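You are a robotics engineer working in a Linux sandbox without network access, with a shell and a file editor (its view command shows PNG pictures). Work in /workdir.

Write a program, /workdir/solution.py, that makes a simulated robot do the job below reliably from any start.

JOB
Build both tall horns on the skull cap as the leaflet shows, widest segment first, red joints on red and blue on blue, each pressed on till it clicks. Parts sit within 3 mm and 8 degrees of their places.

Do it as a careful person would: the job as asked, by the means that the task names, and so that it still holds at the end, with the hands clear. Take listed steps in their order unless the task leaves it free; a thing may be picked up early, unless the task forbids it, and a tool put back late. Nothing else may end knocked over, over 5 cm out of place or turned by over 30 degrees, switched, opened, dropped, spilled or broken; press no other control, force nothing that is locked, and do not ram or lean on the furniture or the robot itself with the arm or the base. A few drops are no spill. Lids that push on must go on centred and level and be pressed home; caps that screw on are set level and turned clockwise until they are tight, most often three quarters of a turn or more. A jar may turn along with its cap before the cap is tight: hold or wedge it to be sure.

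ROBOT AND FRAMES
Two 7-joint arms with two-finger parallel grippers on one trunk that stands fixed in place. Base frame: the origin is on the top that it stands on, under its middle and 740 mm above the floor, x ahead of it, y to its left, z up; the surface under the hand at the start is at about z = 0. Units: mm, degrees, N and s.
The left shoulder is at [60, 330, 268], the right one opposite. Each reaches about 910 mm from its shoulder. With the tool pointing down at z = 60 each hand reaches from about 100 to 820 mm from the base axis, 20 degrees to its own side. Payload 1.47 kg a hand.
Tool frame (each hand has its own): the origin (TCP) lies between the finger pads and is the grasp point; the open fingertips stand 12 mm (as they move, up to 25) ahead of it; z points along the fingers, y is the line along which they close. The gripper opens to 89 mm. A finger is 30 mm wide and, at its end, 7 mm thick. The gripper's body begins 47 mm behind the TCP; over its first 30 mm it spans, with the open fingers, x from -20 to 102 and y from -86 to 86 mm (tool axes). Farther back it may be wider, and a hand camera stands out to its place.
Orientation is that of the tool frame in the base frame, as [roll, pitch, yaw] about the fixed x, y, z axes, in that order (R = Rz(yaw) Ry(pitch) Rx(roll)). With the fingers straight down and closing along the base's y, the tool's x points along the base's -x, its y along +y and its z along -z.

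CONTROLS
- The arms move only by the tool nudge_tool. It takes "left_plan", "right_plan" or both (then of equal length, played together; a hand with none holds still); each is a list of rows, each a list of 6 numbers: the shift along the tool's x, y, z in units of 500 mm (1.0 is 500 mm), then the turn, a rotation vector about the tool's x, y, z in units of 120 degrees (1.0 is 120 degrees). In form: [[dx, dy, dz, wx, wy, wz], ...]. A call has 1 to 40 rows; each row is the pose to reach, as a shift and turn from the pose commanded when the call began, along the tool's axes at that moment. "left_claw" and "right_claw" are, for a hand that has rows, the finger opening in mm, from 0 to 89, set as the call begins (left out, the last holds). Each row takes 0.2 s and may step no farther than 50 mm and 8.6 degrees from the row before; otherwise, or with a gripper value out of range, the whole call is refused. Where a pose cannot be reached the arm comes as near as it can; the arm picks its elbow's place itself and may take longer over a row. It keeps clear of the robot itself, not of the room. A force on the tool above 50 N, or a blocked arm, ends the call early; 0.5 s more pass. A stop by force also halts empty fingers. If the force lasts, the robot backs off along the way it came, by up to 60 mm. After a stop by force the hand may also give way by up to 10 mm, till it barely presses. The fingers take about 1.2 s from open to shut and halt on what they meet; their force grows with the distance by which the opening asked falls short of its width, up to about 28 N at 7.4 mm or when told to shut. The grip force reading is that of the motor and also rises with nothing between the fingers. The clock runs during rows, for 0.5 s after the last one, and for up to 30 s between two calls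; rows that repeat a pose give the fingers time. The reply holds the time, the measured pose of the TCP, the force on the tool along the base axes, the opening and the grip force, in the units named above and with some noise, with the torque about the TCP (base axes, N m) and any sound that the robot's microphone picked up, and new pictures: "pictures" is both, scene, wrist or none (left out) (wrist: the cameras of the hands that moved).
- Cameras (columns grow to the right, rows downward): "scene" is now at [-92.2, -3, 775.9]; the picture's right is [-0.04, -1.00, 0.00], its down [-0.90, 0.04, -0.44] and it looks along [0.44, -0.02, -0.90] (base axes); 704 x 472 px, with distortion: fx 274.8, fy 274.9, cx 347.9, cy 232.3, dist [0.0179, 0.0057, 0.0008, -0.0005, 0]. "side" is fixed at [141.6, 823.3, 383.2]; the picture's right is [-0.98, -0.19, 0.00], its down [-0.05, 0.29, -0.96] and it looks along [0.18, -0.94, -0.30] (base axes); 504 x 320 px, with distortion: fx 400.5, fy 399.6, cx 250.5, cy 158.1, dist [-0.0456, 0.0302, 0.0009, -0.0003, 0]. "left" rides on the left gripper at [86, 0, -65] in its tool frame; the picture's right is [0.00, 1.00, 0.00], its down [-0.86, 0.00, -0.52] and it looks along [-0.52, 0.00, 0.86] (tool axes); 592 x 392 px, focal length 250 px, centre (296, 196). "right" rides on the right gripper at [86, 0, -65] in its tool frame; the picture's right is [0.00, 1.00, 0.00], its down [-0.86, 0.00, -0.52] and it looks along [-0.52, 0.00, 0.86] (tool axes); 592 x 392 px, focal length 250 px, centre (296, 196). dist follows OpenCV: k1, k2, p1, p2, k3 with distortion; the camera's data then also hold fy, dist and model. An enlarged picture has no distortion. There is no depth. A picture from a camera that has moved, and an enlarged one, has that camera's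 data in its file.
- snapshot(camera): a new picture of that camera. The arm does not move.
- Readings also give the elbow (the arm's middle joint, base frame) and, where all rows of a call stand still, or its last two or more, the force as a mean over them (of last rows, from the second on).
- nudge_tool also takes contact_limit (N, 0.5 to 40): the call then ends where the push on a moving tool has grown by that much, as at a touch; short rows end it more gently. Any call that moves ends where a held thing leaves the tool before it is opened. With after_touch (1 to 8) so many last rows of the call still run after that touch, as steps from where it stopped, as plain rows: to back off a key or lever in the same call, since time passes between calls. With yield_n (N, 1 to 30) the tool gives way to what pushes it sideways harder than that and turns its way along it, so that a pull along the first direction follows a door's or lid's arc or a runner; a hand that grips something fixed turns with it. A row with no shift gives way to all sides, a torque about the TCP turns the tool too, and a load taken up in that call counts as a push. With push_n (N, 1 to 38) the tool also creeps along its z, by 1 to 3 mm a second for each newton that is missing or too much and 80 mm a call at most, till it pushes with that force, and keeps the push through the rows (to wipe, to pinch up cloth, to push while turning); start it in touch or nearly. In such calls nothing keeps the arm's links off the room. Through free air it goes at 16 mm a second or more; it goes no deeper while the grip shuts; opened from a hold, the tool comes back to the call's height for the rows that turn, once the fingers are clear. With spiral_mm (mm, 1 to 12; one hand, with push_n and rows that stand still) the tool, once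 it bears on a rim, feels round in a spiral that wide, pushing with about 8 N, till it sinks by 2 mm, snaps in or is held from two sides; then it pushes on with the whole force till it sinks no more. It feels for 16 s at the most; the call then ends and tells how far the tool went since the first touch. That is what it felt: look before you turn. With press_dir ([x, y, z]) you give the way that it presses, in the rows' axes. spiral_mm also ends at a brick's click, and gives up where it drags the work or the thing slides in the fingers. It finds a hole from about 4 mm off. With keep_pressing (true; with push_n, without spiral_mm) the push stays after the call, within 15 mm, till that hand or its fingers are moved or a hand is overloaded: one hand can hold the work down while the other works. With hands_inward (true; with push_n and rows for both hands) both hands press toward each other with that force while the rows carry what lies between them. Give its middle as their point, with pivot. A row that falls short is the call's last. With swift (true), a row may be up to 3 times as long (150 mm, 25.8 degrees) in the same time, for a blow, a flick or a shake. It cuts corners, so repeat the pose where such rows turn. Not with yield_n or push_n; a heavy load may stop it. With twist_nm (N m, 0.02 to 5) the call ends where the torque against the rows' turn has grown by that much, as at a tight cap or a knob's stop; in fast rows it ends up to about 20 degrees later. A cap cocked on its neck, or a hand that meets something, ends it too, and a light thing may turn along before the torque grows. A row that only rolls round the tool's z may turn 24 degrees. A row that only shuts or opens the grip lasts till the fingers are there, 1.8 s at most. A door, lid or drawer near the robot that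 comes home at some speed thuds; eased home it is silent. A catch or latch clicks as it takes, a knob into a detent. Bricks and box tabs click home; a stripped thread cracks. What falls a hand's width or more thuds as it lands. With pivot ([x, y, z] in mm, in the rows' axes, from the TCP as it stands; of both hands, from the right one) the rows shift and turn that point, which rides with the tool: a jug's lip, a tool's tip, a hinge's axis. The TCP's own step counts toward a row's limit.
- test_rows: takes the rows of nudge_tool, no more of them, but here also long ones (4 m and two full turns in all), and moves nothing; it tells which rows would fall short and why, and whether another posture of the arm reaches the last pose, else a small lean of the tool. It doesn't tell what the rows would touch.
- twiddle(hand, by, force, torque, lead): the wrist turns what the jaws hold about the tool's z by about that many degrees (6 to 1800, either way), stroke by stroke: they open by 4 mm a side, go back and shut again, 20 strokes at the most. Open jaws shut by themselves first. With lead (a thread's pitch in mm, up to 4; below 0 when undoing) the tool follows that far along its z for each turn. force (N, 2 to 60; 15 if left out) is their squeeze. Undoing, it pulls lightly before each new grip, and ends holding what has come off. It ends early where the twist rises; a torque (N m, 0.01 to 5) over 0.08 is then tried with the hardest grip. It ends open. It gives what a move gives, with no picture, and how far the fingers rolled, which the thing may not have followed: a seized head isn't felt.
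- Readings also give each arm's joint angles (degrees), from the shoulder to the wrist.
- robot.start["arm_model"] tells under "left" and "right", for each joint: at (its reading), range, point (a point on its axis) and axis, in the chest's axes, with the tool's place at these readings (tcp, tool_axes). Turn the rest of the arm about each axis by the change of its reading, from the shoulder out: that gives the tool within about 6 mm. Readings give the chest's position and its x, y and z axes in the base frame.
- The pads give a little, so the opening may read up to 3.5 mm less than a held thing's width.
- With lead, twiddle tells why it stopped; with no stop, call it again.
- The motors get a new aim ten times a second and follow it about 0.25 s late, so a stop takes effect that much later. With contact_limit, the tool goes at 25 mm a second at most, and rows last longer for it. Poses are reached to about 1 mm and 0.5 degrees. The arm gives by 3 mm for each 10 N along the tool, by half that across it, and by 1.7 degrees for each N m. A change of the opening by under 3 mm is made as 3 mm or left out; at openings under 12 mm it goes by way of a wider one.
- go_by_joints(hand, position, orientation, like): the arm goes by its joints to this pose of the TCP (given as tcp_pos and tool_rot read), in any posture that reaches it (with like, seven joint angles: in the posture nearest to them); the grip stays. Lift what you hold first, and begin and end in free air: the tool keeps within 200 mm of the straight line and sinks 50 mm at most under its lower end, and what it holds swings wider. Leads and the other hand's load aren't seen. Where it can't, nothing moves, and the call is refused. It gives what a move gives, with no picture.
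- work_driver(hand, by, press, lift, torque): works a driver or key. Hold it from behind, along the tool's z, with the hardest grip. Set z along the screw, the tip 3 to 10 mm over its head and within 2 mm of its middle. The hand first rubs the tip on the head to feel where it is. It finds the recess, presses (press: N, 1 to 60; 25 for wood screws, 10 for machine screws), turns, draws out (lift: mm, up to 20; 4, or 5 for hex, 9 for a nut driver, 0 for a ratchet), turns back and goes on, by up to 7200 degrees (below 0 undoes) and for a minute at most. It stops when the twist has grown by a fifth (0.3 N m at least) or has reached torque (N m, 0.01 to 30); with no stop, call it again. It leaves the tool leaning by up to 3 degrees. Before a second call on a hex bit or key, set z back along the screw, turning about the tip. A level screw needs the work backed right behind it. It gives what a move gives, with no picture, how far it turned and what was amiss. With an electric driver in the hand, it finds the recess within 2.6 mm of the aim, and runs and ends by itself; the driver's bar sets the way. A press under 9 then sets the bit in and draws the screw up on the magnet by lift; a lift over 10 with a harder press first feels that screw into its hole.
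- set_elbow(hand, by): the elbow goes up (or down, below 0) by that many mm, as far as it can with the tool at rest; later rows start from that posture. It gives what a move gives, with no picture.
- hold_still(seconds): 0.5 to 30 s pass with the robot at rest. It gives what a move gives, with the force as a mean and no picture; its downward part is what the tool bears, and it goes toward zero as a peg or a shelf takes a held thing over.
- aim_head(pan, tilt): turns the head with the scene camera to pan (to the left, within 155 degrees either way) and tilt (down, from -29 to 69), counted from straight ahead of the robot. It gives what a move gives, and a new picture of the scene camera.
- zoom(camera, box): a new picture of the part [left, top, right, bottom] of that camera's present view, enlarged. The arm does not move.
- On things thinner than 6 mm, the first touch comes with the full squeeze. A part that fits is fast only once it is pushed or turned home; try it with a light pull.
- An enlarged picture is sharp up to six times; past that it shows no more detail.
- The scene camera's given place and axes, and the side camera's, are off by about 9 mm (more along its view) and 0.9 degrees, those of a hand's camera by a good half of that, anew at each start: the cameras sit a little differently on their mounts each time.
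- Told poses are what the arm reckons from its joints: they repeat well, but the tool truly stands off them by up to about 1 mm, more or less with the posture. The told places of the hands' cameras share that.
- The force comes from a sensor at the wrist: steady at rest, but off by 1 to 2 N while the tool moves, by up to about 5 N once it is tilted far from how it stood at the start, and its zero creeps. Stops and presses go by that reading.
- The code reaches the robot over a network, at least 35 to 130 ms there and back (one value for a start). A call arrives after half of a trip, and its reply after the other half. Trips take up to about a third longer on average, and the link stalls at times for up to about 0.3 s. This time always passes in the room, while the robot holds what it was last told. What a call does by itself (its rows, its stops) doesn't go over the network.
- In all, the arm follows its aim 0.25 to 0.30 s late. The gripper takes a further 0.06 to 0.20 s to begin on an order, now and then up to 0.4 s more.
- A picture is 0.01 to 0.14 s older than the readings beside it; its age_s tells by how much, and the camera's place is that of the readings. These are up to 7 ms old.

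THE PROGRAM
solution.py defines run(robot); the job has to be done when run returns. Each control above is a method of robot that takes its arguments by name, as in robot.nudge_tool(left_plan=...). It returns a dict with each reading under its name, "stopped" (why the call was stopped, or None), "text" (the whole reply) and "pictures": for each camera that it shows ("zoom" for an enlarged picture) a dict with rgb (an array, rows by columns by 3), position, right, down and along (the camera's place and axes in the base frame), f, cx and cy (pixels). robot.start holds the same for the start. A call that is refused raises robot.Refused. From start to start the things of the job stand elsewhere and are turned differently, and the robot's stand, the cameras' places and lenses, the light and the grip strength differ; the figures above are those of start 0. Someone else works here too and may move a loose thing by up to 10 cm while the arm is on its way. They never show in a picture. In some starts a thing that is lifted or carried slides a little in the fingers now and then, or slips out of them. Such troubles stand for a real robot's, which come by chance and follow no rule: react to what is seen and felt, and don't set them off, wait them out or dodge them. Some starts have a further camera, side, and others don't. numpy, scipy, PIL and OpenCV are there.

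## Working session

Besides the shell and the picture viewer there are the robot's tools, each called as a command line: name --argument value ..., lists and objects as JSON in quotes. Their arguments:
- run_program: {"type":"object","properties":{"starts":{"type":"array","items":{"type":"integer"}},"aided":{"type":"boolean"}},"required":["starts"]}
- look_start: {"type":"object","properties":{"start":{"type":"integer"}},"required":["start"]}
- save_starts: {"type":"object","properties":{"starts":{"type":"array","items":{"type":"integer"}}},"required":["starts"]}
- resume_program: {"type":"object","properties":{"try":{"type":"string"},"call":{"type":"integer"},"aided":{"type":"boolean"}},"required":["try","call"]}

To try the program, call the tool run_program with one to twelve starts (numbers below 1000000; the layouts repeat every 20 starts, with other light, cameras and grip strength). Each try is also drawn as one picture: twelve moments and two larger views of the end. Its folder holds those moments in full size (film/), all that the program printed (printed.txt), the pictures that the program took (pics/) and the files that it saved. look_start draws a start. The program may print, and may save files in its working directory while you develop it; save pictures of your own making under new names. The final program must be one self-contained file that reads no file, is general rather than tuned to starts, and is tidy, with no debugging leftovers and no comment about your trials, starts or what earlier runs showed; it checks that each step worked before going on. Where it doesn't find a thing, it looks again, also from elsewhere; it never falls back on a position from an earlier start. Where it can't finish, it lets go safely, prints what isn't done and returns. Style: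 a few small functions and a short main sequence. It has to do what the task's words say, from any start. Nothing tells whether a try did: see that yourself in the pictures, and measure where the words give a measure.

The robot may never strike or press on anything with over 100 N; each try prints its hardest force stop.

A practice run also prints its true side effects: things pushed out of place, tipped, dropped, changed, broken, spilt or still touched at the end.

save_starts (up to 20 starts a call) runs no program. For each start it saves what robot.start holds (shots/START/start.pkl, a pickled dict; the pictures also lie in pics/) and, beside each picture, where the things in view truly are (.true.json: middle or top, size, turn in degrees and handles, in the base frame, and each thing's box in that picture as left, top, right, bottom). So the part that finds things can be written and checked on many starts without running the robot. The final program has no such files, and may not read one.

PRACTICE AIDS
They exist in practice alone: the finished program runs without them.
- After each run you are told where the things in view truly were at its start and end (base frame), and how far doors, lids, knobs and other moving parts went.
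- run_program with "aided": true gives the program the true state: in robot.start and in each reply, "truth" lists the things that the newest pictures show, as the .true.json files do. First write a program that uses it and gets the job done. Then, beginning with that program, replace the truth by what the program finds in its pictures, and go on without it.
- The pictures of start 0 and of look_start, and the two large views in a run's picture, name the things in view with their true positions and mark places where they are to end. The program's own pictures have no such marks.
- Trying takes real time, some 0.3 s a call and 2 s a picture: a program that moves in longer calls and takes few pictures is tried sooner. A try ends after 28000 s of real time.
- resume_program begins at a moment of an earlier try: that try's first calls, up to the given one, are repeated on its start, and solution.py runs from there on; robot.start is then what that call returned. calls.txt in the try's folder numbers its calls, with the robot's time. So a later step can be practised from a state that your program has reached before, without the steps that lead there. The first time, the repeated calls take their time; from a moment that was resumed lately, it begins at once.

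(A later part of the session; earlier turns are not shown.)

```bash
cd /workdir && cat src/b_arm.py
```

```text
# ---------------------------------------------------------------- the arms and the room

UPPER_ARM, FOREARM, WRIST = np.array([[52.5, 0, 293], [-77.5, 0, 342.5], [-76, 0, 246.8]])
FLANGE = np.diag([-1.0, -1.0, 1.0])
LOWEST = np.array([-125, -65, -125, 15, -172, -80, -168])
HIGHEST = np.array([125, 100, 125, 178, 172, 150, 168])
PARKS = np.array([(0, -30, 0, 110, 0, 100, -90), (-6, -42, 10, 105, 0, 117, -90), (100, 10, -104, 88, 10, 95, -90)], float)
# Balls that enclose an arm: link, origin (shoulder, elbow, wrist), x, y (inboard), z, radius.
ARM_BALLS = [
    (0, 0, 0, 0, -230, 60), (0, 0, 0, 0, -160, 52), (0, 0, 0, 0, -80, 54), (0, 0, 0, 0, 0, 58), (0, 0, 0, -30, -20, 60),
    (1, 0, 0, 75, 0, 58), (1, 0, 0, 75, 70, 56), (1, 0, 0, 65, 130, 56), (1, 0, 0, 0, 150, 52),
    (2, 0, 0, 0, 210, 52), (2, 1, -20, 0, -30, 54), (2, 1, 0, 0, 0, 54),
    (3, 1, 0, -72, 0, 54), (3, 1, -40, -72, 45, 52), (3, 1, -75, -65, 95, 52), (3, 1, -77, 0, 130, 48), (3, 1, -77, 0, 200, 46),
    (4, 2, 0, 0, -85, 48), (4, 2, 0, -45, -70, 46), (4, 2, 0, -50, 0, 48), (4, 2, 0, 0, 0, 48),
    (5, 2, -76, 0, 0, 46), (5, 2, -76, 0, 60, 44), (5, 2, -76, 0, 115, 48)]
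SHOULDER_BALLS, WRIST_BALLS = slice(9), slice(17, None)


def hand_balls(opening):
    """Balls that enclose the gripper, its camera and its load: x, y, z, radius in the tool frame."""
    half = opening / 2
    tip = np.sqrt(55 ** 2 - (half - 9) ** 2) - 30
    finger = [(-8, 3, -6, 7), (8, 3, -6, 7), (0, 6, -22, 14), (0, 12, -42, 17), (0, 22, -68, 21)]
    body = [(0, 0, -115, 44), (-35, 0, -115, 28), (0, 22, -75, 30), (0, -22, -75, 30),
            (86, 0, -65, 20), (55, 0, -88, 16), (0, 0, 6, 22)]
    return np.array(body + [(x, side * (half + y), tip + z, r) for side in (1, -1) for x, y, z, r in finger])


def about(axis, angles):
    angles = np.asarray(angles)
    i, j = (axis + 1) % 3, (axis + 2) % 3
    turns = np.zeros(angles.shape + (3, 3))
    turns[..., axis, axis] = 1
    turns[..., i, i] = turns[..., j, j] = np.cos(angles)
    turns[..., j, i], turns[..., i, j] = np.sin(angles), -np.sin(angles)
    return turns


def triad(a, b):
    normal = unit(np.cross(a, b))
    return np.stack([a, normal, np.cross(a, normal)], -1)


class Arm:
    """Kinematics of one arm; the left one mirrors the right one."""

    def __init__(self, side):
        self.inboard = 1 if side == "right" else -1
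        self.shoulder = np.array([60, -330.0 * self.inboard, 268])
        self.signs = np.resize([self.inboard, 1], 7)

    def forward(self, q):
        """The links' turns, the shoulder, elbow and wrist, and the tool's place and turn."""
        links = [np.eye(3)]
        for i, angle in enumerate(np.moveaxis(np.radians(q * self.signs), -1, 0)):
            links.append(links[-1] @ about(1 if i % 2 else 2, angle))
        elbow = self.shoulder + links[3] @ UPPER_ARM
        wrist = elbow + links[4] @ FOREARM
        return links[1:], (self.shoulder, elbow, wrist), wrist + links[6] @ WRIST, links[7] @ FLANGE

    def balls(self, q, opening):
        links, origins, point, turn = self.forward(q)
        hand = hand_balls(opening)
        centres = np.stack([origins[o] + links[k] @ [x, y * self.inboard, z] for k, o, x, y, z, _ in ARM_BALLS], -2)
        centres = np.concatenate([centres, point[..., None, :] + hand[:, :3] @ swapped(turn)], -2)
        return centres, np.r_[[ball[5] for ball in ARM_BALLS], hand[:, 3]]

    @np.errstate(invalid="ignore")
    def postures(self, pose):
        """Joint angles that reach the pose, for a sweep of the last joint."""
        q7 = np.radians(np.arange(LOWEST[6], HIGHEST[6], 3))
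        link6 = pose[:3, :3] @ FLANGE @ about(2, -q7)
        reach = place(pose) - link6 @ WRIST - self.shoulder
        a, b = norm(UPPER_ARM), norm(FOREARM)
        q4 = (np.arccos(((reach ** 2).sum(1) - a * a - b * b) / (2 * a * b))
              + np.arcsin(UPPER_ARM[0] / a) - np.arcsin(FOREARM[0] / b))
        bend, reach, axis6 = about(1, q4), unit(reach), link6[:, :, 1]
        span = unit(UPPER_ARM + bend @ FOREARM)
        across = np.cross(axis6, reach)
        share = ((span * bend[:, :, 2]).sum(1) / norm(across, axis=1))[:, None]
        found = []
        for wrist in (1, -1):
            axis5 = unit(np.cross(across, axis6)) * share + wrist * unit(across) * np.sqrt(1 - share ** 2)
            link3 = triad(reach, axis5) @ swapped(triad(span, bend[:, :, 2]))
            rest = swapped(link3 @ bend) @ link6
            q5, q6 = np.arctan2(-rest[:, 0, 1], rest[:, 1, 1]), np.arctan2(-rest[:, 2, 0], rest[:, 2, 2])
            for s in (1, -1):
                found.append(np.c_[np.arctan2(s * link3[:, 1, 2], s * link3[:, 0, 2]), s * np.arccos(link3[:, 2, 2]),
                                   np.arctan2(s * link3[:, 2, 1], -s * link3[:, 2, 0]), q4, q5, q6, q7])
        q = np.degrees(np.concatenate(found)) * self.signs
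        return q[((q >= LOWEST) & (q <= HIGHEST)).all(1) & (np.abs(q[:, 5]) > 15)]


def gap(balls, others):
    return (distances(balls[0], others[0]) - balls[1][:, None] - others[1]).min((-1, -2))


class Room:
    """The space the arms keep to: beside and behind the kit stand walls and the leaning leaflet."""

    def __init__(self):
        self.right, self.left, self.far = -465.0, 465.0, 420.0
        self.things = {}        # upright cylinders: x, y, radius, top

    def clearance(self, balls, other_arm, ignore=()):
        centres, r = balls
        x, y, z = np.moveaxis(centres, -1, 0)
        walls = np.minimum(y - self.right, self.left - y) + 12
        leaflet = np.maximum((self.far + z / 2 - x) / 1.12, np.minimum(z - 275, self.far + 225 - x)) + 8
        head_post = np.hypot(y, x + 0.14 * z) - 35
        table = np.where(np.arange(len(r)) > 5, z + 16, np.inf)
        free = np.min([walls, leaflet, head_post, table], 0)
        things = np.array([thing for name, thing in self.things.items() if name not in ignore])
        if len(things):
            beside = np.maximum(distances(centres[..., :2], things[:, :2]) - things[:, 2], 0)
            free = np.minimum(free, np.hypot(beside, np.maximum(z[..., None] - things[:, 3], 0)).min(-1) + 10)
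        own = gap(*[(centres[..., part, :], r[part]) for part in (WRIST_BALLS, SHOULDER_BALLS)]) + 10
        return np.min([(free - r).min(-1), own, gap(balls, other_arm) - 28], 0)


def awkwardness(q, clearance):
    twist = np.abs(q[:, 4])
    return 30 * np.exp((26 - clearance.clip(-20, 40)) / 6) + np.minimum(twist, 320 - twist)


class Hand:
    """One arm with its gripper and camera."""

    def __init__(self, robot, side, room):
        self.robot, self.side, self.room, self.arm = robot, side, room, Arm(side)
        self.other = None
        self.reply = robot.start
        self.mount = frame((86, 0, -65), (0, -31.2, 0)) @ frame(turn=(0, 0, 90))
        self.random = np.random.default_rng(0)
        self.snapped = False

    def read(self, name):
        return np.array(self.reply[f"{self.side}_{name}"], float)

    @property
    def pose(self):
        return frame(self.read("tcp_pos"), Rotation.from_euler("xyz", self.read("tool_rot"), degrees=True).as_rotvec(degrees=True))

    def balls(self, q=None):
        return self.arm.balls(self.read("joint angles") if q is None else q, self.read("width").clip(40, 89))

    def nudge(self, change, claw=None, step=40, rest=1, **options):
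        """Moves straight by a change of pose, given in the tool frame; tells whether it ran to its end."""
        count = int(np.ceil(max(norm(place(change)) / step, norm(turn_of(change)) / 6, 1)))
        shares = np.minimum(np.arange(1, count + rest + 1) / count, 1)
        options[self.side + "_plan"] = np.outer(shares, np.r_[place(change) / 500, turn_of(change) / 120]).tolist()
        if claw is not None:
            options[self.side + "_claw"] = float(min(claw, 89))
        self.reply = self.robot.nudge_tool(**options)
        self.snapped |= "snap" in self.reply["text"]
        return not self.reply["stopped"]

    def shift(self, by, **options):
        return self.nudge(frame(self.pose[:3, :3].T @ by), **options)

    def go(self, pose, **options):
        """Moves straight to a pose; tells whether it got there."""
        done = self.nudge(inv(self.pose) @ pose, **options)
        return done and norm(place(self.pose) - place(pose)) < 3

    def stations(self, poses, opening, other_arm, ignore=()):
        """Postures at the first pose, and the least clearance on going on straight through the others."""
        first = q = self.arm.postures(poses[0])
        clearance = np.full(len(first), 40.0)
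        for pose in poses:
            options = self.arm.postures(pose)
            if not len(options) or not len(first):
                return first[:0], clearance[:0]
            before, q = q, options[distances(q, options).argmin(1)]
            clearance = np.minimum(clearance, self.room.clearance(self.arm.balls(q, opening), other_arm, ignore))
            clearance[np.abs(q - before).max(1) > 45] = -99
        return first, clearance

    def rate(self, chains, wanted):
        """Cost and least clearance of joint moves along chains of postures."""
        start, end = chains[:, :-1], chains[:, 1:]
        length = np.abs(end - start).max(-1)
        share = np.linspace(0, 1, int(np.clip(length.max() / 7, 8, 24)))[:, None, None, None]
        q = start + (end - start) * share
        clearance = self.room.clearance(self.balls(q), self.other.balls())
        clearance[0, :, 0] = clearance[1, :, 0]
        tool = self.arm.forward(q)[2]
        clearance = np.minimum(clearance, 165 - norm(tool - tool[0] - (tool[-1] - tool[0]) * share, axis=-1))
        clearance = np.minimum(clearance, 55 + tool[..., 2] - tool[[0, -1], ..., 2].min(0))
        least, tight = clearance.min((0, 2)), (np.maximum(22 - clearance, 0) ** 2).mean(0)
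        return (length * (0.5 + tight / 30)).sum(1) + 10 * np.maximum(wanted - least, 0) ** 1.5, least

    def plan(self, goals, costs):
        """A clear chain of postures to one of the goals, with as few stops as will do."""
        here = self.read("joint angles")
        ends = self.room.clearance(self.balls(np.vstack([here, goals])), self.other.balls())
        wanted = min(16, ends[0], ends[1:].max() - 2)
        best = np.inf, None, None
        for stops in range(4):
            goal = self.random.integers(len(goals), size=150) if stops else np.arange(len(goals))
            chains = here + (goals[goal, None] - here) * np.linspace(0, 1, stops + 2)[:, None]
            kept = 0
            for spread in (30, 25, 20, 14, 10, 7, 4) if stops else (0,):
                inner = chains[kept:, 1:-1]
                inner += self.random.normal(0, spread, inner.shape) * (self.random.random(inner.shape) < 0.7)
                inner[:] = inner.clip(LOWEST + 6, HIGHEST - 6)
                cost, least = self.rate(chains, wanted)
                cost += costs[goal] + 40 * stops
                order = np.argsort(cost)[:8]
                if cost[order[0]] < best[0]:
                    best = cost[order[0]], chains[order[0], 1:], least[order[0]]
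                order, kept = np.resize(order, 64), 8
                chains, goal = chains[order], goal[order]
            if best[2] >= wanted:
                break
        return best[1] if best[2] >= wanted - 8 else None

    def reach(self, goals, costs):
        for _ in range(5):
            chain = self.plan(goals, costs)
            if chain is not None and all(self.take_posture(q) for q in chain):
                return
        raise Trouble(f"the {self.side} arm finds no clear way")

    def take_posture(self, q):
        _, _, point, turn = self.arm.forward(q)
        try:
            self.reply = self.robot.go_by_joints(
                hand=self.side, position=point.tolist(), like=q.tolist(),
                orientation=Rotation.from_matrix(turn).as_euler("xyz", degrees=True).tolist())
        except self.robot.Refused:
            return False
        return not self.reply["stopped"] and np.abs(self.read("joint angles") - q).max() < 15

    def travel(self, poses, opening, ignore=()):
        """Goes to the first pose in a posture from which the others can be reached in a straight line."""
        q, clearance = self.stations(poses, opening, self.other.balls(), ignore)
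        if not len(q) or clearance.max() < 5:
            raise Trouble(f"the {self.side} hand has no room there")
        costs = awkwardness(q, clearance)
        order = np.argsort(costs + 0.2 * np.abs(q - self.read("joint angles")).max(1))[:16]
        self.reach(q[order], costs[order])
        self.go(poses[0], claw=opening, rest=3)

    def park(self, which=0):
        if np.abs(self.read("joint angles") - PARKS[which]).max() > 10:
            self.reach(PARKS[[which]], np.zeros(1))
```

```bash
cd /workdir && cat dev/bundle.py dev/model.py dev/vis.py dev/load.py dev/mock.py
```

```text
exec(open('dev/load.py').read()); exec(open('dev/model.py').read())
from scipy.interpolate import CubicSpline
import sys
def get(run):
    out=[]
    for z in pickle.load(open(f'runs/{run}_start0/data.pkl','rb')):
        z['position']=np.array(z['tcp'])+rotm(z['rot'])@[86.3,0,-65]
        z=fixcam(z,CAL[z['side'],'tcp']); z['cx']-=.5; z['cy']-=.5; out.append(z)
    return out
TR=[t for t in json.load(open('shots/0/pics/000_scene.true.json'))['things'] if 'jointed' in t['name']]
KZ=[0,27,54,81,108,135,162,189,216]; RZ=[0,54,108,135,162,180,198,210,216]; BZ=[0,81,162,216]
G=dict(out=np.array([2.1,7.3,16.5,28.7,40.6,49.9,53,52]),ahead=np.array([.6,2.8,6.3,11.3,17.5,25.1,34,43.]),rad=np.array([25.3,20.8,16.1,13.4,10.4,8.2,5.4,3,1.]),
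  rib=np.array([1.8,1.4,.8,0.1]),p=np.array([0.7]),face=np.array([24,22.87,20.6,18.3,15.9,13.18,10.22]),peg=np.array([10.5,9.6,8.6,7.7,6.7,5.6,4.5]),flat=np.array([6.8,6.1,5.6,5,4,3.6,2.9]),ph=np.array([8.5]*7),ch=np.array([1.2]),
  left=np.zeros(6),right=np.zeros(6))
SH=[(2.1,0.6),(5.2,2.2),(9.25,3.5),(12.2,5),(11.9,6.2),(9.3,7.6),(2,18)]
FACE={0:(365.75,232.32),1:(274.2,285.91),2:(195.09,170.4),3:(369.28,325.48),4:(200.82,260.86),5:(363.33,152.1),7:(276.13,-301.91),8:(363.99,-163.73),9:(363.45,-344.18),10:(279.53,-219.02),11:(368.17,-263.56)}
OB=[] # picture, pose key, mirror, z0, z1
def part(z,i,tag):
    k=i%7; m=1 if i>6 else -1; yaw=TR[i]['yaw']+(180 if m<0 else 0); Z=rz(np.radians(yaw)); sh=np.array([SH[k][0],m*SH[k][1],0])
    base=np.r_[FACE[i],9.4]-Z@sh if i in FACE else np.r_[TR[i]['centre'][:2],9.4]-Z@([3.3,m*2.1,0] if k==5 else [0,m*4.5,0])
    G.setdefault((tag,i),np.r_[base,yaw]); OB.append((z,(tag,i),m,27*k,27*k+27*(1+(k==6)),True))
for z in D:
    if z['what'][0]=='part': part(z,z['what'][1],'a')
    else:
        m=-z['what'][1]; G.setdefault(('cap',m),np.array([260,-10-46*m,55.4,-90*m])); OB.append((z,('cap',m),m,0,0,True))
for z in get('012')+get('014')+get('016'):
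    if z['what'][0] in('hover','near','between') and z['what'][1] not in (9,): part(z,z['what'][1],'b')
for z in get('017'):
    if z['what'][0]=='tip': part(z,13,'c'); G['c',13][0]=G['c',13][0] if ('c',13,1) in G else G['c',13][0]+0.2
    else:
        m=-z['what'][1]; G.setdefault(('horn',m),np.array([260.7,-9.7-46*m,55.4,-90*m])); OB.append((z,('horn',m),m,0,162,m>0))
try: G.update(pickle.load(open('dev/G.pkl','rb')))
except FileNotFoundError: pass
def curves(G):
    c=CubicSpline(KZ,np.c_[np.r_[0,G['out']],np.r_[0,G['ahead']]]); r=CubicSpline(RZ,G['rad'])
    return c,lambda z:r(z)+np.interp(z,BZ,G['rib'])*np.abs(np.sin(np.pi*z/9))**G['p'][0]
def pts(G,cr,m,z0,z1,kind,z,a):
    c,r=cr; k=min(z1//27,6); mm=[1,m]
    R=np.choose(kind,[r(z),G['face'][k],G['peg'][k]-G['ch'][0],G['peg'][k],G['peg'][k],1,1])
    xy=R[:,None]*np.c_[np.cos(a),np.sin(a)]; fl=kind>4
    xy[fl]=np.c_[G['flat'][k]+0*a[fl],a[fl]]
    h=np.choose(kind,[0,0,G['ph'][k],0,G['ph'][k]-G['ch'][0],G['ph'][k],0])
    return np.c_[xy+(c(z)-c(z0))*mm,z-z0+h]
def edges(G,cr,m,z0,z1,eye,top):
    c,r=cr; k=min(z1//27,6); A=np.radians(np.arange(0,360,5.)); u=np.c_[np.cos(A),np.sin(A),0*A]; out=[]
    zs=np.arange(z0,z1+.01,0.45); C=(c(zs)-c(z0))*[1,m]; Rr=r(zs)
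    if z1>z0:
        P=np.c_[C,zs-z0][:,None]+Rr[:,None,None]*u; N=u-np.array([0,0,1.])*(np.gradient(Rr,zs)[:,None]+np.gradient(C,zs,axis=0)@u[:,:2].T)[...,None]
        g=((eye-P)*N).sum(-1); Z,AA=np.meshgrid(zs,A,indexing='ij')
        s=(g[:-1]<0)&(g[1:]>=0); w=g[:-1][s]/(g[:-1][s]-g[1:][s]); n=N[:-1][s]*(1-w[:,None])+N[1:][s]*w[:,None]
        out.append((0*w,Z[:-1][s]+.45*w,AA[:-1][s],np.cross(n,eye-P[:-1][s])))
        g2=np.roll(g,-1,1); s=g*g2<0; s[1::2]=False; w=g[s]/(g[s]-g2[s]); n=N[s]*(1-w[:,None])+np.roll(N,-1,1)[s]*w[:,None]
        out.append((0*w,Z[s],AA[s]+np.radians(5)*w,np.cross(n,eye-P[s])))
        s=g[0]>0; out.append((0*A[s],z0+0*A[s],A[s],np.cross([0,0,1.],u[s])))
    if z1<=162 and top:
        tg=np.cross([0,0,1.],u); out.append((1+0*A,z1+0*A,A,tg))
        for kind,rr in ((2,G['peg'][k]-G['ch'][0]),(3,G['peg'][k]),(4,G['peg'][k])):
            s=u[:,0]*rr<G['flat'][k]; s[1::2]=False; out.append((kind+0*A[s],z1+0*A[s],A[s],tg[s]))
            if kind<4:
                y=np.linspace(-.85,.85,15)*np.sqrt(max(rr*rr-G['flat'][k]**2,.1)); out.append((kind+3+0*y,z1+0*y,y,np.tile([0,1.,0],(15,1))))
    kind,z,a,Tg=(np.concatenate([o[i] for o in out]) for i in range(4)); kind=kind.astype(int)
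    P=pts(G,cr,m,z0,z1,kind,z,a); d=nrm(eye-P); top3=np.r_[C[-1],z1-z0]
    def inside(X,mg=.12):
        zz=X[...,2]+z0; dd=np.hypot(X[...,0]-np.interp(zz,zs,C[:,0]),X[...,1]-np.interp(zz,zs,C[:,1])); Y=X-top3
        body=(zz>z0+mg)&(zz<z1-mg)&(dd<np.interp(zz,zs,Rr)-mg)
        return body|((z1<=162)&(Y[...,2]>0)&(Y[...,2]<G['ph'][k]-mg)&(Y[...,0]<G['flat'][k]-mg)&(np.hypot(Y[...,0],Y[...,1])<np.minimum(G['peg'][k],G['peg'][k]-G['ch'][0]+G['ph'][k]-Y[...,2])-mg))
    s=np.arange(0.6,70,0.8)[:,None]
    ok=~inside(P[:,None]+d[:,None]*s).any(1)&~((kind==0)&inside(P[:,None]-d[:,None]*s).any(1))
    return kind[ok],z[ok],a[ok],nrm(Tg[ok])
def world(pose,P): return pose[:3]+P@rz(np.radians(pose[3])).T
FE=[feat(o[0]['rgb']) for o in OB]
def associate(G,rng):
    cr=curves(G); M=[]
    for (z,key,m,z0,z1,top),F in zip(OB,FE):
        pic=fixcam(z,G[z['side']]); Z=rz(np.radians(G[key][3])); kind,zz,a,Tg=edges(G,cr,m,z0,z1,Z.T@(pic['position']-G[key][:3]),top)
        P=world(G[key],pts(G,cr,m,z0,z1,kind,zz,a)); uv=project(pic,P); sc=pic['f']/np.linalg.norm(P.mean(0)-pic['position'])
        ok=(uv>8).all(1)&(uv<np.array(F.shape[1::-1])-8).all(1)
        if key[0]=='horn': ok&=zz>4
        e,n,b=measure(pic,F,P[ok],(Tg@Z.T)[ok],max(2,rng*sc))
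        M.append((kind[ok],zz[ok],a[ok],e,n/sc,np.clip(b/0.15,0,1)))
    return M
def resid(G,M,only=None):
    cr=curves(G); out=[]
    for (z,key,m,z0,z1,top),(kind,zz,a,e,n,w) in zip(OB,M):
        if only is not None and key!=only: out.append(None); continue
        out.append(((project(fixcam(z,G[z['side']]),world(G[key],pts(G,cr,m,z0,z1,kind,zz,a)))-e)*n).sum(1))
    return out
G0={k:v.copy() for k,v in G.items()}
def step(G,rng,keys,c):
    M=associate(G,rng); idx=[(k,i) for k in keys for i in range(len(G[k]))]
    W0=np.concatenate([m[5] for m in M]); r0=resid(G,M); r=np.concatenate(r0); J=[]
    for k,i in idx:
        G[k]=G[k].astype(float); G[k][i]+=1e-3; r1=resid(G,M,k if isinstance(k,tuple) else None); G[k][i]-=1e-3
        J.append(np.concatenate([0*b if a is None else (a-b)/1e-3 for a,b in zip(r1,r0)]).astype(np.float32))
    J=np.array(J).T; pr=np.full(len(idx),0.3); tgt=np.zeros(len(idx))
    for j,(k,i) in enumerate(idx):
        if isinstance(k,tuple) and k[0] in 'abc' and i==3: pr[j]=0.6; tgt[j]=TR[k[1]]['yaw']+(180 if k[1]<7 else 0)-G[k][3]
        if isinstance(k,tuple) and k[0] in 'abc' and i==2: pr[j]=3; tgt[j]=9.4-G[k][2]
    d=np.zeros(len(idx))
    for it in range(6):
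        w=W0/(1+((r+J@d)/c)**2); d=np.linalg.solve(J.T@(J*w[:,None])+np.diag(pr**2),-J.T@(w*r)+pr**2*tgt)
    for (k,i),x in zip(idx,d): G[k][i]+=x
    print(rng,np.median(np.abs(r)).round(3),np.abs(d).max().round(2),flush=True); return M
def show(G,sel,out):
    M=associate(G,0.4); cr=curves(G); ims=[]; lab=[]
    for j in sel:
        z,key,m,z0,z1,top=OB[j]; kind,zz,a=M[j][:3]; im=z['rgb'].copy()
        for p in project(fixcam(z,G[z['side']]),world(G[key],pts(G,cr,m,z0,z1,kind,zz,a))): cv2.circle(im,(int(p[0]*8),int(p[1]*8)),9,(0,255,0),-1,cv2.LINE_AA,3)
        ims.append(im); lab.append(key)
    mont(ims,out,4,480,lab)
if __name__=='__main__':
    poses=[k for k in G if isinstance(k,tuple)]; names=[k for k in G if not isinstance(k,tuple)]
    sched=eval(sys.argv[1])
    for rng,full in sched: step(G,rng,poses+(names if full else []),rng/4)
    pickle.dump(G,open('dev/G.pkl','wb'))
    for k in G: print(k,G[k])
    sel=[j for j,o in enumerate(OB) if o[1][0]=='horn'][1::5]+[j for j,o in enumerate(OB) if o[1][0] in 'ac' and o[3]==162][::3]+[j for j,o in enumerate(OB) if o[1][0]=='b'][1::5]
    show(G,sel[:16],'pics/m1.png')
class Shape:
    """r0,r1,bulge,sx,sy,qx,qy,h,pegr,flat,pegh,chamfer"""
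    def __init__(s,v,mirror,tip=False):
        s.v=v; s.tip=tip
        r0,r1,b,sx,sy,qx,qy,s.h,s.pr,s.flat,s.ph,s.ch=v[:12]
        t=np.linspace(0,1,61); s.z=t*s.h
        if tip: s.r=np.interp(t,np.linspace(0,1,len(v)-12),v[12:])
        else: s.r=r0+(r1-r0)*t+b*np.abs(np.sin(3*np.pi*t))**v[12]
        s.c=np.c_[sx*t+qx*t*(t-1),mirror*(sy*t+qy*t*(t-1))]
        s.top=np.r_[s.c[-1],s.h]
        a=np.radians(np.arange(0,360,5.)); s.u=np.c_[np.cos(a),np.sin(a),0*a]
        s.P=np.c_[s.c,s.z][:,None]+s.r[:,None,None]*s.u
        s.N=s.u-np.array([0,0,1.])*(np.gradient(s.r,s.z)[:,None]+np.gradient(s.c,s.z,axis=0)@s.u[:,:2].T)[...,None]
    def inside(s,X,m=0.15):
        z=X[...,2]; d=np.hypot(X[...,0]-np.interp(z,s.z,s.c[:,0]),X[...,1]-np.interp(z,s.z,s.c[:,1]))
        body=(z>m)&(z<s.h-m)&(d<np.interp(z,s.z,s.r)-m)
        Y=X-s.top
        peg=(Y[...,2]>0)&(Y[...,2]<s.ph-m)&(Y[...,0]<s.flat-m)&(np.hypot(Y[...,0],Y[...,1])<np.minimum(s.pr,s.pr-s.ch+s.ph-Y[...,2])-m)
        return body|peg
    def edges(s,eye):
        """points, tangents, kind (0 body outline,1 face rim,2 peg top,3 peg base, 4 shoulder)"""
        g=((eye-s.P)*s.N).sum(-1); out=[]
        for A,B,sel in ((np.s_[:-1],np.s_[1:],lambda a,b:(a<0)&(b>=0)),):
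            k=sel(g[A],g[B]); w=(g[A][k]/(g[A][k]-g[B][k]))[:,None]
            P=s.P[A][k]*(1-w)+s.P[B][k]*w; N=s.N[A][k]*(1-w)+s.N[B][k]*w
            out.append((P,np.cross(N,eye-P),0))
        g2=np.roll(g,-1,1); k=(g*g2<0); k[1::2]=False; w=(g[k]/(g[k]-g2[k]))[:,None]
        P=s.P[k]*(1-w)+np.roll(s.P,-1,1)[k]*w; N=s.N[k]*(1-w)+np.roll(s.N,-1,1)[k]*w
        out.append((P,np.cross(N,eye-P),0))
        tg=np.cross([0,0,1.],s.u); k=g[0]>0
        out.append((s.P[0][k],tg[k],0))
        if not s.tip:
            out.append((s.P[-1],tg,1))
            for r,z,kind in ((s.pr-s.ch,s.ph,2),(s.pr,s.ph-s.ch,4),(s.pr,0,3)):
                k=(s.u[:,0]*r<s.flat); k[1::2]=False
                out.append((s.top+[0,0,z]+r*s.u[k],tg[k],kind))
                if kind!=4:
                    y=np.linspace(-.9,.9,15)*np.sqrt(max(r*r-s.flat**2,0.1))
                    out.append((s.top+np.c_[s.flat+0*y,y,z+0*y],np.tile([0,1.,0],(15,1)),kind+3))
        P,Tg=(np.concatenate([o[i] for o in out]) for i in (0,1)); kind=np.concatenate([np.full(len(o[0]),o[2]) for o in out])
        X=P[:,None]+nrm(eye-P)[:,None]*np.arange(0.6,60,0.8)[:,None]
        ok=~s.inside(X).any(1)
        return P[ok],nrm(Tg[ok]),kind[ok]
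def feat(rgb,sig=0.8):
    L=np.log(cv2.GaussianBlur(rgb.astype(np.float32),(0,0),sig)+15)
    return np.dstack([L.mean(2),1.5*(L[...,0]-L[...,1]),1.5*(L[...,1]-L[...,2])])
def measure(pic,F,P,Tg,rng):
    uv=project(pic,P); t=nrm(project(pic,P+0.1*Tg)-uv); n=np.c_[-t[:,1],t[:,0]]
    s=np.arange(-rng-1,rng+1.01,0.5)
    V=0
    for k in (-2,0,2):
        X=(uv[:,None]+n[:,None]*s[:,None]+k*t[:,None]).astype(np.float32)
        V=V+cv2.remap(F,X[...,0],X[...,1],cv2.INTER_LINEAR,borderMode=cv2.BORDER_REPLICATE)/3
    G=np.linalg.norm(V[:,4:]-V[:,:-4],axis=2); s=s[2:-2]
    i=np.clip((G*np.exp(-0.5*(s/rng)**2)).argmax(1),1,len(s)-2); j=np.arange(len(i))
    a,b,c=G[j,i-1],G[j,i],G[j,i+1]
    off=s[i]+0.5*np.clip(0.5*(a-c)/(a-2*b+c-1e-9),-1,1)
    return uv+n*off[:,None],n,b
from scipy.optimize import least_squares
from scipy import ndimage as ndi
def tint(rgb,colour):
    L=np.log(cv2.GaussianBlur(rgb.astype(np.float32),(0,0),1.0)+12)
    return L[...,0]+0.5*L[...,2]-1.5*L[...,1] if colour=='red' else L[...,2]-L[...,0]
def rays(pic,uv):
    uv=np.asarray(uv,float)
    return pic['along']+((uv[...,:1]-pic['cx'])*pic['right']+(uv[...,1:]-pic['cy'])*pic['down'])/pic['f']
def on_plane(pic,uv,z):
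    d=rays(pic,uv); return pic['position']+d*((z-pic['position'][2])/d[...,2:])
def fixcam(pic,x):
    A=np.array([pic['right'],pic['down'],pic['along']]).T
    B=A@Rot.from_rotvec(np.radians(x[3:6])).as_matrix()
    return dict(pic,position=pic['position']+A@x[:3],right=B[:,0],down=B[:,1],along=B[:,2])
def blob_edge(pic,colour,near):
    t=tint(pic['rgb'],colour); m=(t>0.5).astype(np.uint8)
    n,lab,st,ce=cv2.connectedComponentsWithStats(m)
    k=1+np.argmin(np.linalg.norm(ce[1:]-near,axis=1)+1e4*(st[1:,4]<300))
    c=max(cv2.findContours((lab==k).astype(np.uint8),cv2.RETR_EXTERNAL,cv2.CHAIN_APPROX_NONE)[0],key=len)[:,0].astype(float)
    tg=np.roll(c,-5,0)-np.roll(c,5,0); nr=nrm(np.c_[-tg[:,1],tg[:,0]])
    if ((c-c.mean(0))*nr).sum()<0: nr=-nr
    s=np.arange(-5,5.01,0.5); P=c[:,None]+nr[:,None]*s[:,None]
    im=pic['rgb'].astype(np.float32)
    V=cv2.remap(im,P[...,0].astype(np.float32),P[...,1].astype(np.float32),cv2.INTER_LINEAR,borderMode=cv2.BORDER_REPLICATE)
    a,b=V[:,:4].mean(1),V[:,-4:].mean(1); d=a-b
    w=((V-b[:,None])*d[:,None]).sum(2)/((d*d).sum(1)[:,None]+1e-6)
    off=np.trapezoid(np.clip(w,-0.2,1.2),s,axis=1)-5
    e=c+nr*off[:,None]
    h,wd=t.shape; ok=(c[:,0]>5)&(c[:,0]<wd-6)&(c[:,1]>5)&(c[:,1]<h-6)
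    return e[ok][::3]
for f in ('lib','kin','vis','mont'): exec(open(f'dev/{f}.py').read())
np.set_printoptions(suppress=True,precision=2,linewidth=170)
import warnings; warnings.simplefilter('ignore')
CAL=pickle.load(open('dev/cal0.pkl','rb'))
D=[]
for side in ('left','right'):
    for z in pickle.load(open(f'runs/005_start0/{side}.pkl','rb')):
        z['position']=z['tcp']+rotm(z['rot'])@[86.3,0,-65]
        z=fixcam(z,CAL[side,'tcp']); z['cx']-=.5; z['cy']-=.5; D.append(z)
class Mock:
    class Refused(Exception): pass
    def __init__(s,i):
        s.start=pickle.load(open(f'shots/{i}/start.pkl','rb')); s.K={k:Kin(k) for k in ('left','right')}
        s.start['truth']=json.load(open(f'shots/{i}/pics/000_scene.true.json'))['things']
        if len(s.start['truth'])<16:
            T0=json.load(open('shots/0/pics/000_scene.true.json'))['things']; d=np.array([t for t in s.start['truth'] if 'cap' in t['name']][0]['centre'])-T0[-1]['centre']
            s.start['truth']=[dict(t,centre=list(t['centre']+d)) for t in T0]
        s.q={k:np.array(s.start[k+'_joint angles']) for k in s.K}; s.log=[]
    def reply(s):
        r=dict(stopped=None,text='',clock=0,truth=[])
        for k in s.K:
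            p,R=s.K[k].fk(s.q[k])[3:]
            r.update({k+'_tcp_pos':list(p),k+'_tool_rot':rpy(R),k+'_joint angles':list(s.q[k]),k+'_wrist_force':0,k+'_moment':0,k+'_width':0,k+'_grasp_force':0})
        return r
    def go_by_joints(s,hand,position,orientation,like): s.q[hand]=np.array(like); return s.reply()
    def nudge_tool(s,**a):
        for k in s.K:
            if k+'_plan' in a:
                p,R=s.K[k].fk(s.q[k])[3:]
                for row in a[k+'_plan']:
                    row=np.array(row); N=s.K[k].ik(p+R@row[:3]*500,R@Rot.from_rotvec(np.radians(row[3:]*120)).as_matrix(),1)
                    s.q[k]=nearest(N,s.q[k][None])[0]
        return s.reply()
    def zoom(s,**a): return {'pictures':{'zoom':{}}}
```

```bash
cd /workdir && cat dev/e4.py dev/x.py; cat dev/plan.py | sed -n 1,200p | grep -n "def \|class " ; cat dev/mont.py; cat /tmp/m.py
```

```text
SH=[(2.1,0.6),(5.2,2.2),(9.25,3.5),(12.2,5),(11.9,6.2),(9.3,7.6),(2,18)]
PEG=[9.6,8.6,7.7,6.7,5.6,4.3]
RB=[27,24.5,22,19.7,17.2,14.3,11.5]
FACE={0:(365.75,232.32),1:(274.2,285.91),2:(195.09,170.4),3:(369.28,325.48),4:(200.82,260.86),5:(363.33,152.1),7:(276.13,-301.91),8:(363.99,-163.73),9:(363.45,-344.18),10:(279.53,-219.02),11:(368.17,-263.56)}
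def brief(H,t,r):
    s=H.side; extra=[l for l in r['text'].split('\n') if not l.startswith(('stopped','left_','right_','clock','chest','head','left joints','right joints'))]
    print(' ',t,r['clock'],r[s+'_tcp_pos'],r[s+'_tool_rot'],'F',r[s+'_wrist_force'],r[s+'_moment'],'w',r[s+'_width'],r[s+'_grasp_force'],extra)
def choose(hands,pick,place,opening,skip):
    best=None
    for H in hands:
        for turn,pref in ((0,0),(180,0)):
            Z=rz(np.radians(turn)); A=(pick[0],Z@pick[1]); B=(place[0],Z@place[1])
            up=lambda P:[(P[0]+[0,0,80],P[1]),P]
            cs=[];sc=[]
            for q in PARKS:
                o=H.other.obstacle(np.array(q,float))
                a=H.station(up(A),opening,o,skip); b=H.station(up(B),opening,o,skip)
                ok=len(a[0]) and len(b[0])
                cs.append(min(a[1].max(),b[1].max()) if ok else -99)
                sc.append(awkward(*a).min()+awkward(*b).min() if ok else 1e9)
            sc=min(sc)+np.linalg.norm(pick[0][:2]-H.K.S[:2])/5-(turn==pick[2])*40
            if best is None or sc<best[0]: best=(sc,H,A,B,cs)
    return best[1:]
def press(H,most):
    for n in range(14):
        F=np.array(H.last[H.side+'_wrist_force'])
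        if F[2]>most: break
        r=H.go((H.p+[F[0]*0.12,F[1]*0.12,-np.clip((most+3-F[2])*0.2,0.8,3)],H.R),step=1.5,hold=1)
        brief(H,str(H.p.round(1)),r)
        if 'snap' in r['text']: break
    ok='snap' in r['text']; H.go((r[H.side+'_tcp_pos'],H.R),step=4); return ok
def run(robot):
    TR=[t for t in (robot.start['truth'] if not FROM else json.load(open('/workdir/shots/0/pics/000_scene.true.json'))['things'] if 0 else TR0) if 'jointed' in t['name']]
    D=np.array(TR[0]['centre'])-[365,230,27]
    room=Room([t['centre'] for t in TR],robot.start); room.things={i:(*t['centre'][:2],max(t['size'][:2])/2,t['foot_top_z'][1]) for i,t in enumerate(TR)}
    room.things.update({('cap',k):(260+D[0],-10+D[1]+k*45,70,32) for k in (-1,0,1)})
    L,R=Hand(robot,'left',room),Hand(robot,'right',room); L.other,R.other=R,L
    data=[]
    if not FROM: R.park(30); L.park(30)
    top={-1:np.array([260,36,55.4])+D,1:np.array([260,-56,55.4])+D}
    if FROM: top={m:top[m]+[.8,.8,0] for m in top}
    for m in top: room.things['horn',m,-1]=(*top[m][:2],30,65)
    if FROM==12 and L.last['left_width']<26:
        H=L; up=np.array([0,0,1.]); f=np.array([279.1,-96.7,217.4])+unit([7.6,-9.3,0])*(12-4.3-1.5-15); Rr=H.R
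        H.go((H.p,H.R),claw=45,hold=3); H.go((H.p+30*up,Rr)); H.go((f+45*up,Rr),claw=0,hold=5); H.go((f+30*up,Rr),hold=1)
        brief(H,'touch2',H.go((f+20*up,Rr),contact_limit=3,step=2)); press(H,42); H.go((H.p+80*up,Rr))
    for k in range(7):
      for m in (-1,1):
        i=k+7*(m>0); t=TR[i]; yaw=t['yaw']+(180 if m<0 else 0); gy=-90*m
        sh=np.array([SH[k][0],m*SH[k][1],0]); Z=rz(np.radians(yaw)); G=rz(np.radians(gy))
        if 2*k+(m>0)<FROM:
            del room.things[i]; room.things['horn',m,k]=(*(top[m]+G@sh/2)[:2],RB[k]+6,top[m][2]+36); top[m]=top[m]+G@sh+27*np.array([0,0,1.]); continue
        if i in FACE: base=np.r_[FACE[i],9.4]+D-Z@sh
        elif k==5: base=np.r_[t['centre'][:2],9.4]-Z@[3.3,m*2.1,0]
        else: base=np.r_[t['centre'][:2],9.4]-Z@[0,m*4.5,0]
        ang=np.degrees(np.arctan2(sh[1],sh[0])); off=0.25*sh*(1 if k<6 else .4)+[0,0,27.5]
        opening=2*RB[k]+14; skip=[i]+[('horn',m,j) for j in range(-1,k)]
        H,A,B,cs=choose((L,R),(base+Z@off,down(yaw+ang+180),0 if m>0 else 180),(top[m]+G@off,down(gy+ang+180)),opening,skip)
        print('PART',k,m,H.side,np.round(cs),A[0].round(1),B[0].round(1))
        O=H.other
        if not O.park(np.array(cs)): return
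        up=np.array([0,0,1.])
        if not H.travel([(A[0]+80*up,A[1]),A],opening,skip): return
        z=H.shot(base+20*up,42); z['what']=('hover',i); data.append(z)
        r=H.go((A[0]+(33 if k<6 else 50)*up,A[1]),claw=opening,hold=3,pictures='wrist'); H.opening=opening
        z=H.shot(base+20*up,42); z['what']=('near',i); data.append(z)
        t2=min([u for u in r['truth'] if u['name']==t['name'] and abs(u['size'][0]-t['size'][0])<1 and abs(u['size'][1]-t['size'][1])<2],key=lambda u:np.linalg.norm(np.subtract(u['centre'],t['centre'])))
        if np.linalg.norm(np.subtract(t2['centre'],t['centre']))>3:
            print('MOVED',t2); W=rz(np.radians(t2['yaw']-t['yaw'])); mv=lambda p:t2['centre']+W@(p-t['centre'])
            A=(mv(A[0]),W@A[1]); base=mv(base); Z=W@Z
            H.go((A[0]+(33 if k<6 else 50)*up,A[1]),hold=2)
        H.go(A,contact_limit=6)
        z=H.shot(H.p-12*up,36); z['what']=('between',i); data.append(z)
        H.go((H.p,H.R),claw=0,hold=4)
        del room.things[i]
        brief(H,'lift',H.go((A[0]+60*up,A[1]),step=20))
        z=H.shot(H.p-12*up,36); z['what']=('held',i); z['truth']=H.last.get('truth'); z['base']=A[1].T@(base-A[0]); z['Z']=A[1].T@Z; data.append(z)
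        if not H.travel([(B[0]+80*up,B[1]),B],opening,skip): return
        z=H.shot(top[m],36); z['what']=('target',i); data.append(z)
        z=H.shot(H.p-12*up,36); z['what']=('held2',i); z['base']=A[1].T@(base-A[0]); z['Z']=A[1].T@Z; data.append(z)
        H.go((B[0]+14*up,B[1]),step=20,hold=2)
        brief(H,'touch',H.go((B[0]-3*up,B[1]),contact_limit=4,step=2))
        ok=press(H,12 if k<6 else 42)
        z=H.shot(H.p-12*up,36); z['what']=('pressed',i); data.append(z)
        if H.p[2]>B[0][2]+4: pickle.dump(data,open('data.pkl','wb')); return
        H.go((H.p,H.R),claw=opening,hold=3)
        if not ok and k<6:
            n=np.linalg.norm(sh); f=top[m]+27*up+(G@sh/n*(n-PEG[k]-1.5-15) if k>1 else 8*up)
            H.go((B[0]+42*up,B[1]))
            H.go((np.r_[f[:2],B[0][2]+42],B[1]),claw=0,hold=5)
            H.go((f+30*up,B[1]),hold=1)
            brief(H,'touch2',H.go((f+20*up,B[1]),contact_limit=3,step=2))
            ok=press(H,42)
            H.go((H.p+15*up,H.R)); H.go((H.p,H.R),claw=opening,hold=3)
        if not ok: pickle.dump(data,open('data.pkl','wb')); return
        r=H.go((B[0]+85*up,H.R),step=20,pictures='wrist')
        z=H.shot(top[m]+20*up,42); z['what']=('after',i); data.append(z)
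        c=[t for t in r['truth'] if 'jointed' in t['name'] and np.linalg.norm(np.array(t['centre'])-top[m]-15*up)<30]
        print('  truth',[(t['centre'],t['yaw'],t['tilt'],t['foot_top_z']) for t in c],'want',top[m])
        pickle.dump(data,open('data.pkl','wb'))
        room.things['horn',m,k]=(*(top[m]+G@sh/2)[:2],RB[k]+6,top[m][2]+(36 if k<6 else 55))
        top[m]=top[m]+G@sh+27*up
      if k==LAST: return
LAST=6
FROM=12
TR0=[{'name': 'red-jointed horn segment', 'centre': [365.0, 230.0, 27.0], 'size': [54.0, 54.0, 36.0], 'yaw': -81.0, 'foot_top_z': [9.0, 45.0]}, {'name': 'red-jointed horn segment', 'centre': [274.0, 281.0, 27.0], 'size': [52.0, 49.0, 36.0], 'yaw': -62.0, 'foot_top_z': [9.0, 45.0]}, {'name': 'red-jointed horn segment', 'centre': [194.0, 164.0, 27.0], 'size': [51.0, 46.0, 36.0], 'yaw': -71.0, 'foot_top_z': [9.0, 45.0]}, {'name': 'red-jointed horn segment', 'centre': [363.0, 320.0, 26.0], 'size': [49.0, 42.0, 35.0], 'yaw': -109.0, 'foot_top_z': [9.0, 44.0]}, {'name': 'red-jointed horn segment', 'centre': [195.0, 254.0, 26.0], 'size': [44.0, 38.0, 35.0], 'yaw': -104.0, 'foot_top_z': [9.0, 44.0]}, {'name': 'red-jointed horn segment', 'centre': [361.0, 144.0, 26.0], 'size': [35.0, 33.0, 35.0], 'yaw': -64.0, 'foot_top_z': [9.0, 44.0]}, {'name': 'red-jointed horn tip', 'centre': [283.0, 183.0, 36.0], 'size': [23.0, 32.0, 54.0], 'yaw': -125.0, 'foot_top_z': [9.0, 63.0]}, {'name': 'blue-jointed horn segment', 'centre': [275.0, -300.0, 27.0], 'size': [54.0, 54.0, 36.0], 'yaw': -67.0, 'foot_top_z': [9.0, 45.0]}, {'name': 'blue-jointed horn segment', 'centre': [361.0, -161.0, 27.0], 'size': [52.0, 49.0, 36.0], 'yaw': -69.0, 'foot_top_z': [9.0, 45.0]}, {'name': 'blue-jointed horn segment', 'centre': [361.0, -339.0, 27.0], 'size': [51.0, 46.0, 36.0], 'yaw': -92.0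, 'foot_top_z': [9.0, 45.0]}, {'name': 'blue-jointed horn segment', 'centre': [278.0, -210.0, 26.0], 'size': [49.0, 42.0, 35.0], 'yaw': -104.0, 'foot_top_z': [9.0, 44.0]}, {'name': 'blue-jointed horn segment', 'centre': [366.0, -255.0, 26.0], 'size': [44.0, 38.0, 35.0], 'yaw': -105.0, 'foot_top_z': [9.0, 44.0]}, {'name': 'blue-jointed horn segment', 'centre': [194.0, -274.0, 26.0], 'size': [35.0, 33.0, 35.0], 'yaw': -107.0, 'foot_top_z': [9.0, 44.0]}, {'name': 'blue-jointed horn tip', 'centre': [200.0, -181.0, 36.0], 'size': [23.0, 32.0, 54.0], 'yaw': -94.0, 'foot_top_z': [9.0, 63.0]}, {'name': 'tall horn leaflet', 'centre': [543.0, -53.0, 133.0], 'size': [420.0, 193.0, 265.0], 'yaw': -96.0, 'foot_top_z': [0.0, 265.0]}, {'name': 'skull cap', 'centre': [260.0, -10.0, 37.0], 'size': [210.0, 130.0, 55.0], 'yaw': -90.0, 'foot_top_z': [9.0, 64.0]}]
def brief(H,t,r):
    s=H.side; extra=[l for l in r['text'].split('\n') if not l.startswith(('stopped','left_','right_','clock','chest','head','left joints','right joints'))]
    print(' ',t,r['clock'],r[s+'_tcp_pos'],r[s+'_tool_rot'],'F',r[s+'_wrist_force'],r[s+'_moment'],'w',r[s+'_width'],r[s+'_grasp_force'],extra)
    return 'snap' in r['text']
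up=np.array([0,0,1.])
def press(H,most,lean=(0,0),gain=0.12):
    for n in range(16):
        F=np.array(H.last[H.side+'_wrist_force'])
        if F[2]>most: break
        r=H.go((H.p+[(F[0]-lean[0]*F[2])*gain,(F[1]-lean[1]*F[2])*gain,-np.clip((most+3-F[2])*0.2,0.8,2)],H.R),step=1.5,hold=1)
        brief(H,str(H.p.round(1)),r)
        if 'snap' in r['text']: break
    ok='snap' in r['text']; H.go((r[H.side+'_tcp_pos'],H.R),step=4); return ok
1:def hand_balls(opening):
7:def spheres(K,q,opening=89):
11:def dist(A,B):
13:def apart(A,ra,B,rb):
15:class Room:
16:    def __init__(s,pts,start):
20:    def clear(s,K,q,opening,other,skip=(),split=False):
34:def nearest(Q,q):
36:def postures(K,p,R,step=3):
40:class Hand(Arm):
41:    def __init__(s,robot,side,room):
44:    def q(s): return np.array(s.last[s.side+'_joint angles'])
45:    def obstacle(s,q=None): return spheres(s.K,s.q if q is None else q,s.opening)
46:    def station(s,poses,opening,other,skip):
54:    def legs(s,chains,other,least):
65:    def way(s,Q,extra):
83:    def joints(s,q):
89:    def reach(s,Q,extra):
99:    def travel(s,poses,opening,skip=()):
105:    def park(s,cs=0):
112:    def cam(s):
115:    def shot(s,P,half):
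118:def awkward(Q,c): return np.exp((26-c.clip(-20,40))/6)*30+np.minimum(np.abs(Q[:,4]),200-np.abs(Q[:,4])+120)
import numpy as np, cv2
def mont(ims,out,cols=4,w=360,labels=None):
    ims=[cv2.resize(i,(w,int(i.shape[0]*w/i.shape[1])),interpolation=cv2.INTER_AREA) for i in ims]
    h=max(i.shape[0] for i in ims); W=np.zeros((h*((len(ims)+cols-1)//cols),w*cols,3),np.uint8)
    for k,i in enumerate(ims):
        i=i.copy()
        if labels: cv2.putText(i,str(labels[k]),(3,14),0,0.45,(255,255,255),1)
        W[(k//cols)*h:(k//cols)*h+i.shape[0],(k%cols)*w:(k%cols+1)*w]=i
    cv2.imwrite(out,W[...,::-1])
import pickle,sys
exec(open('dev/mont.py').read())
D=pickle.load(open(sys.argv[1],'rb'))
if len(sys.argv)>2: D=[z for z in D if z['what'][0] in sys.argv[2:]]
mont([z['rgb'] for z in D],'pics/m1.png',5,330,[z['what'] for z in D])
```

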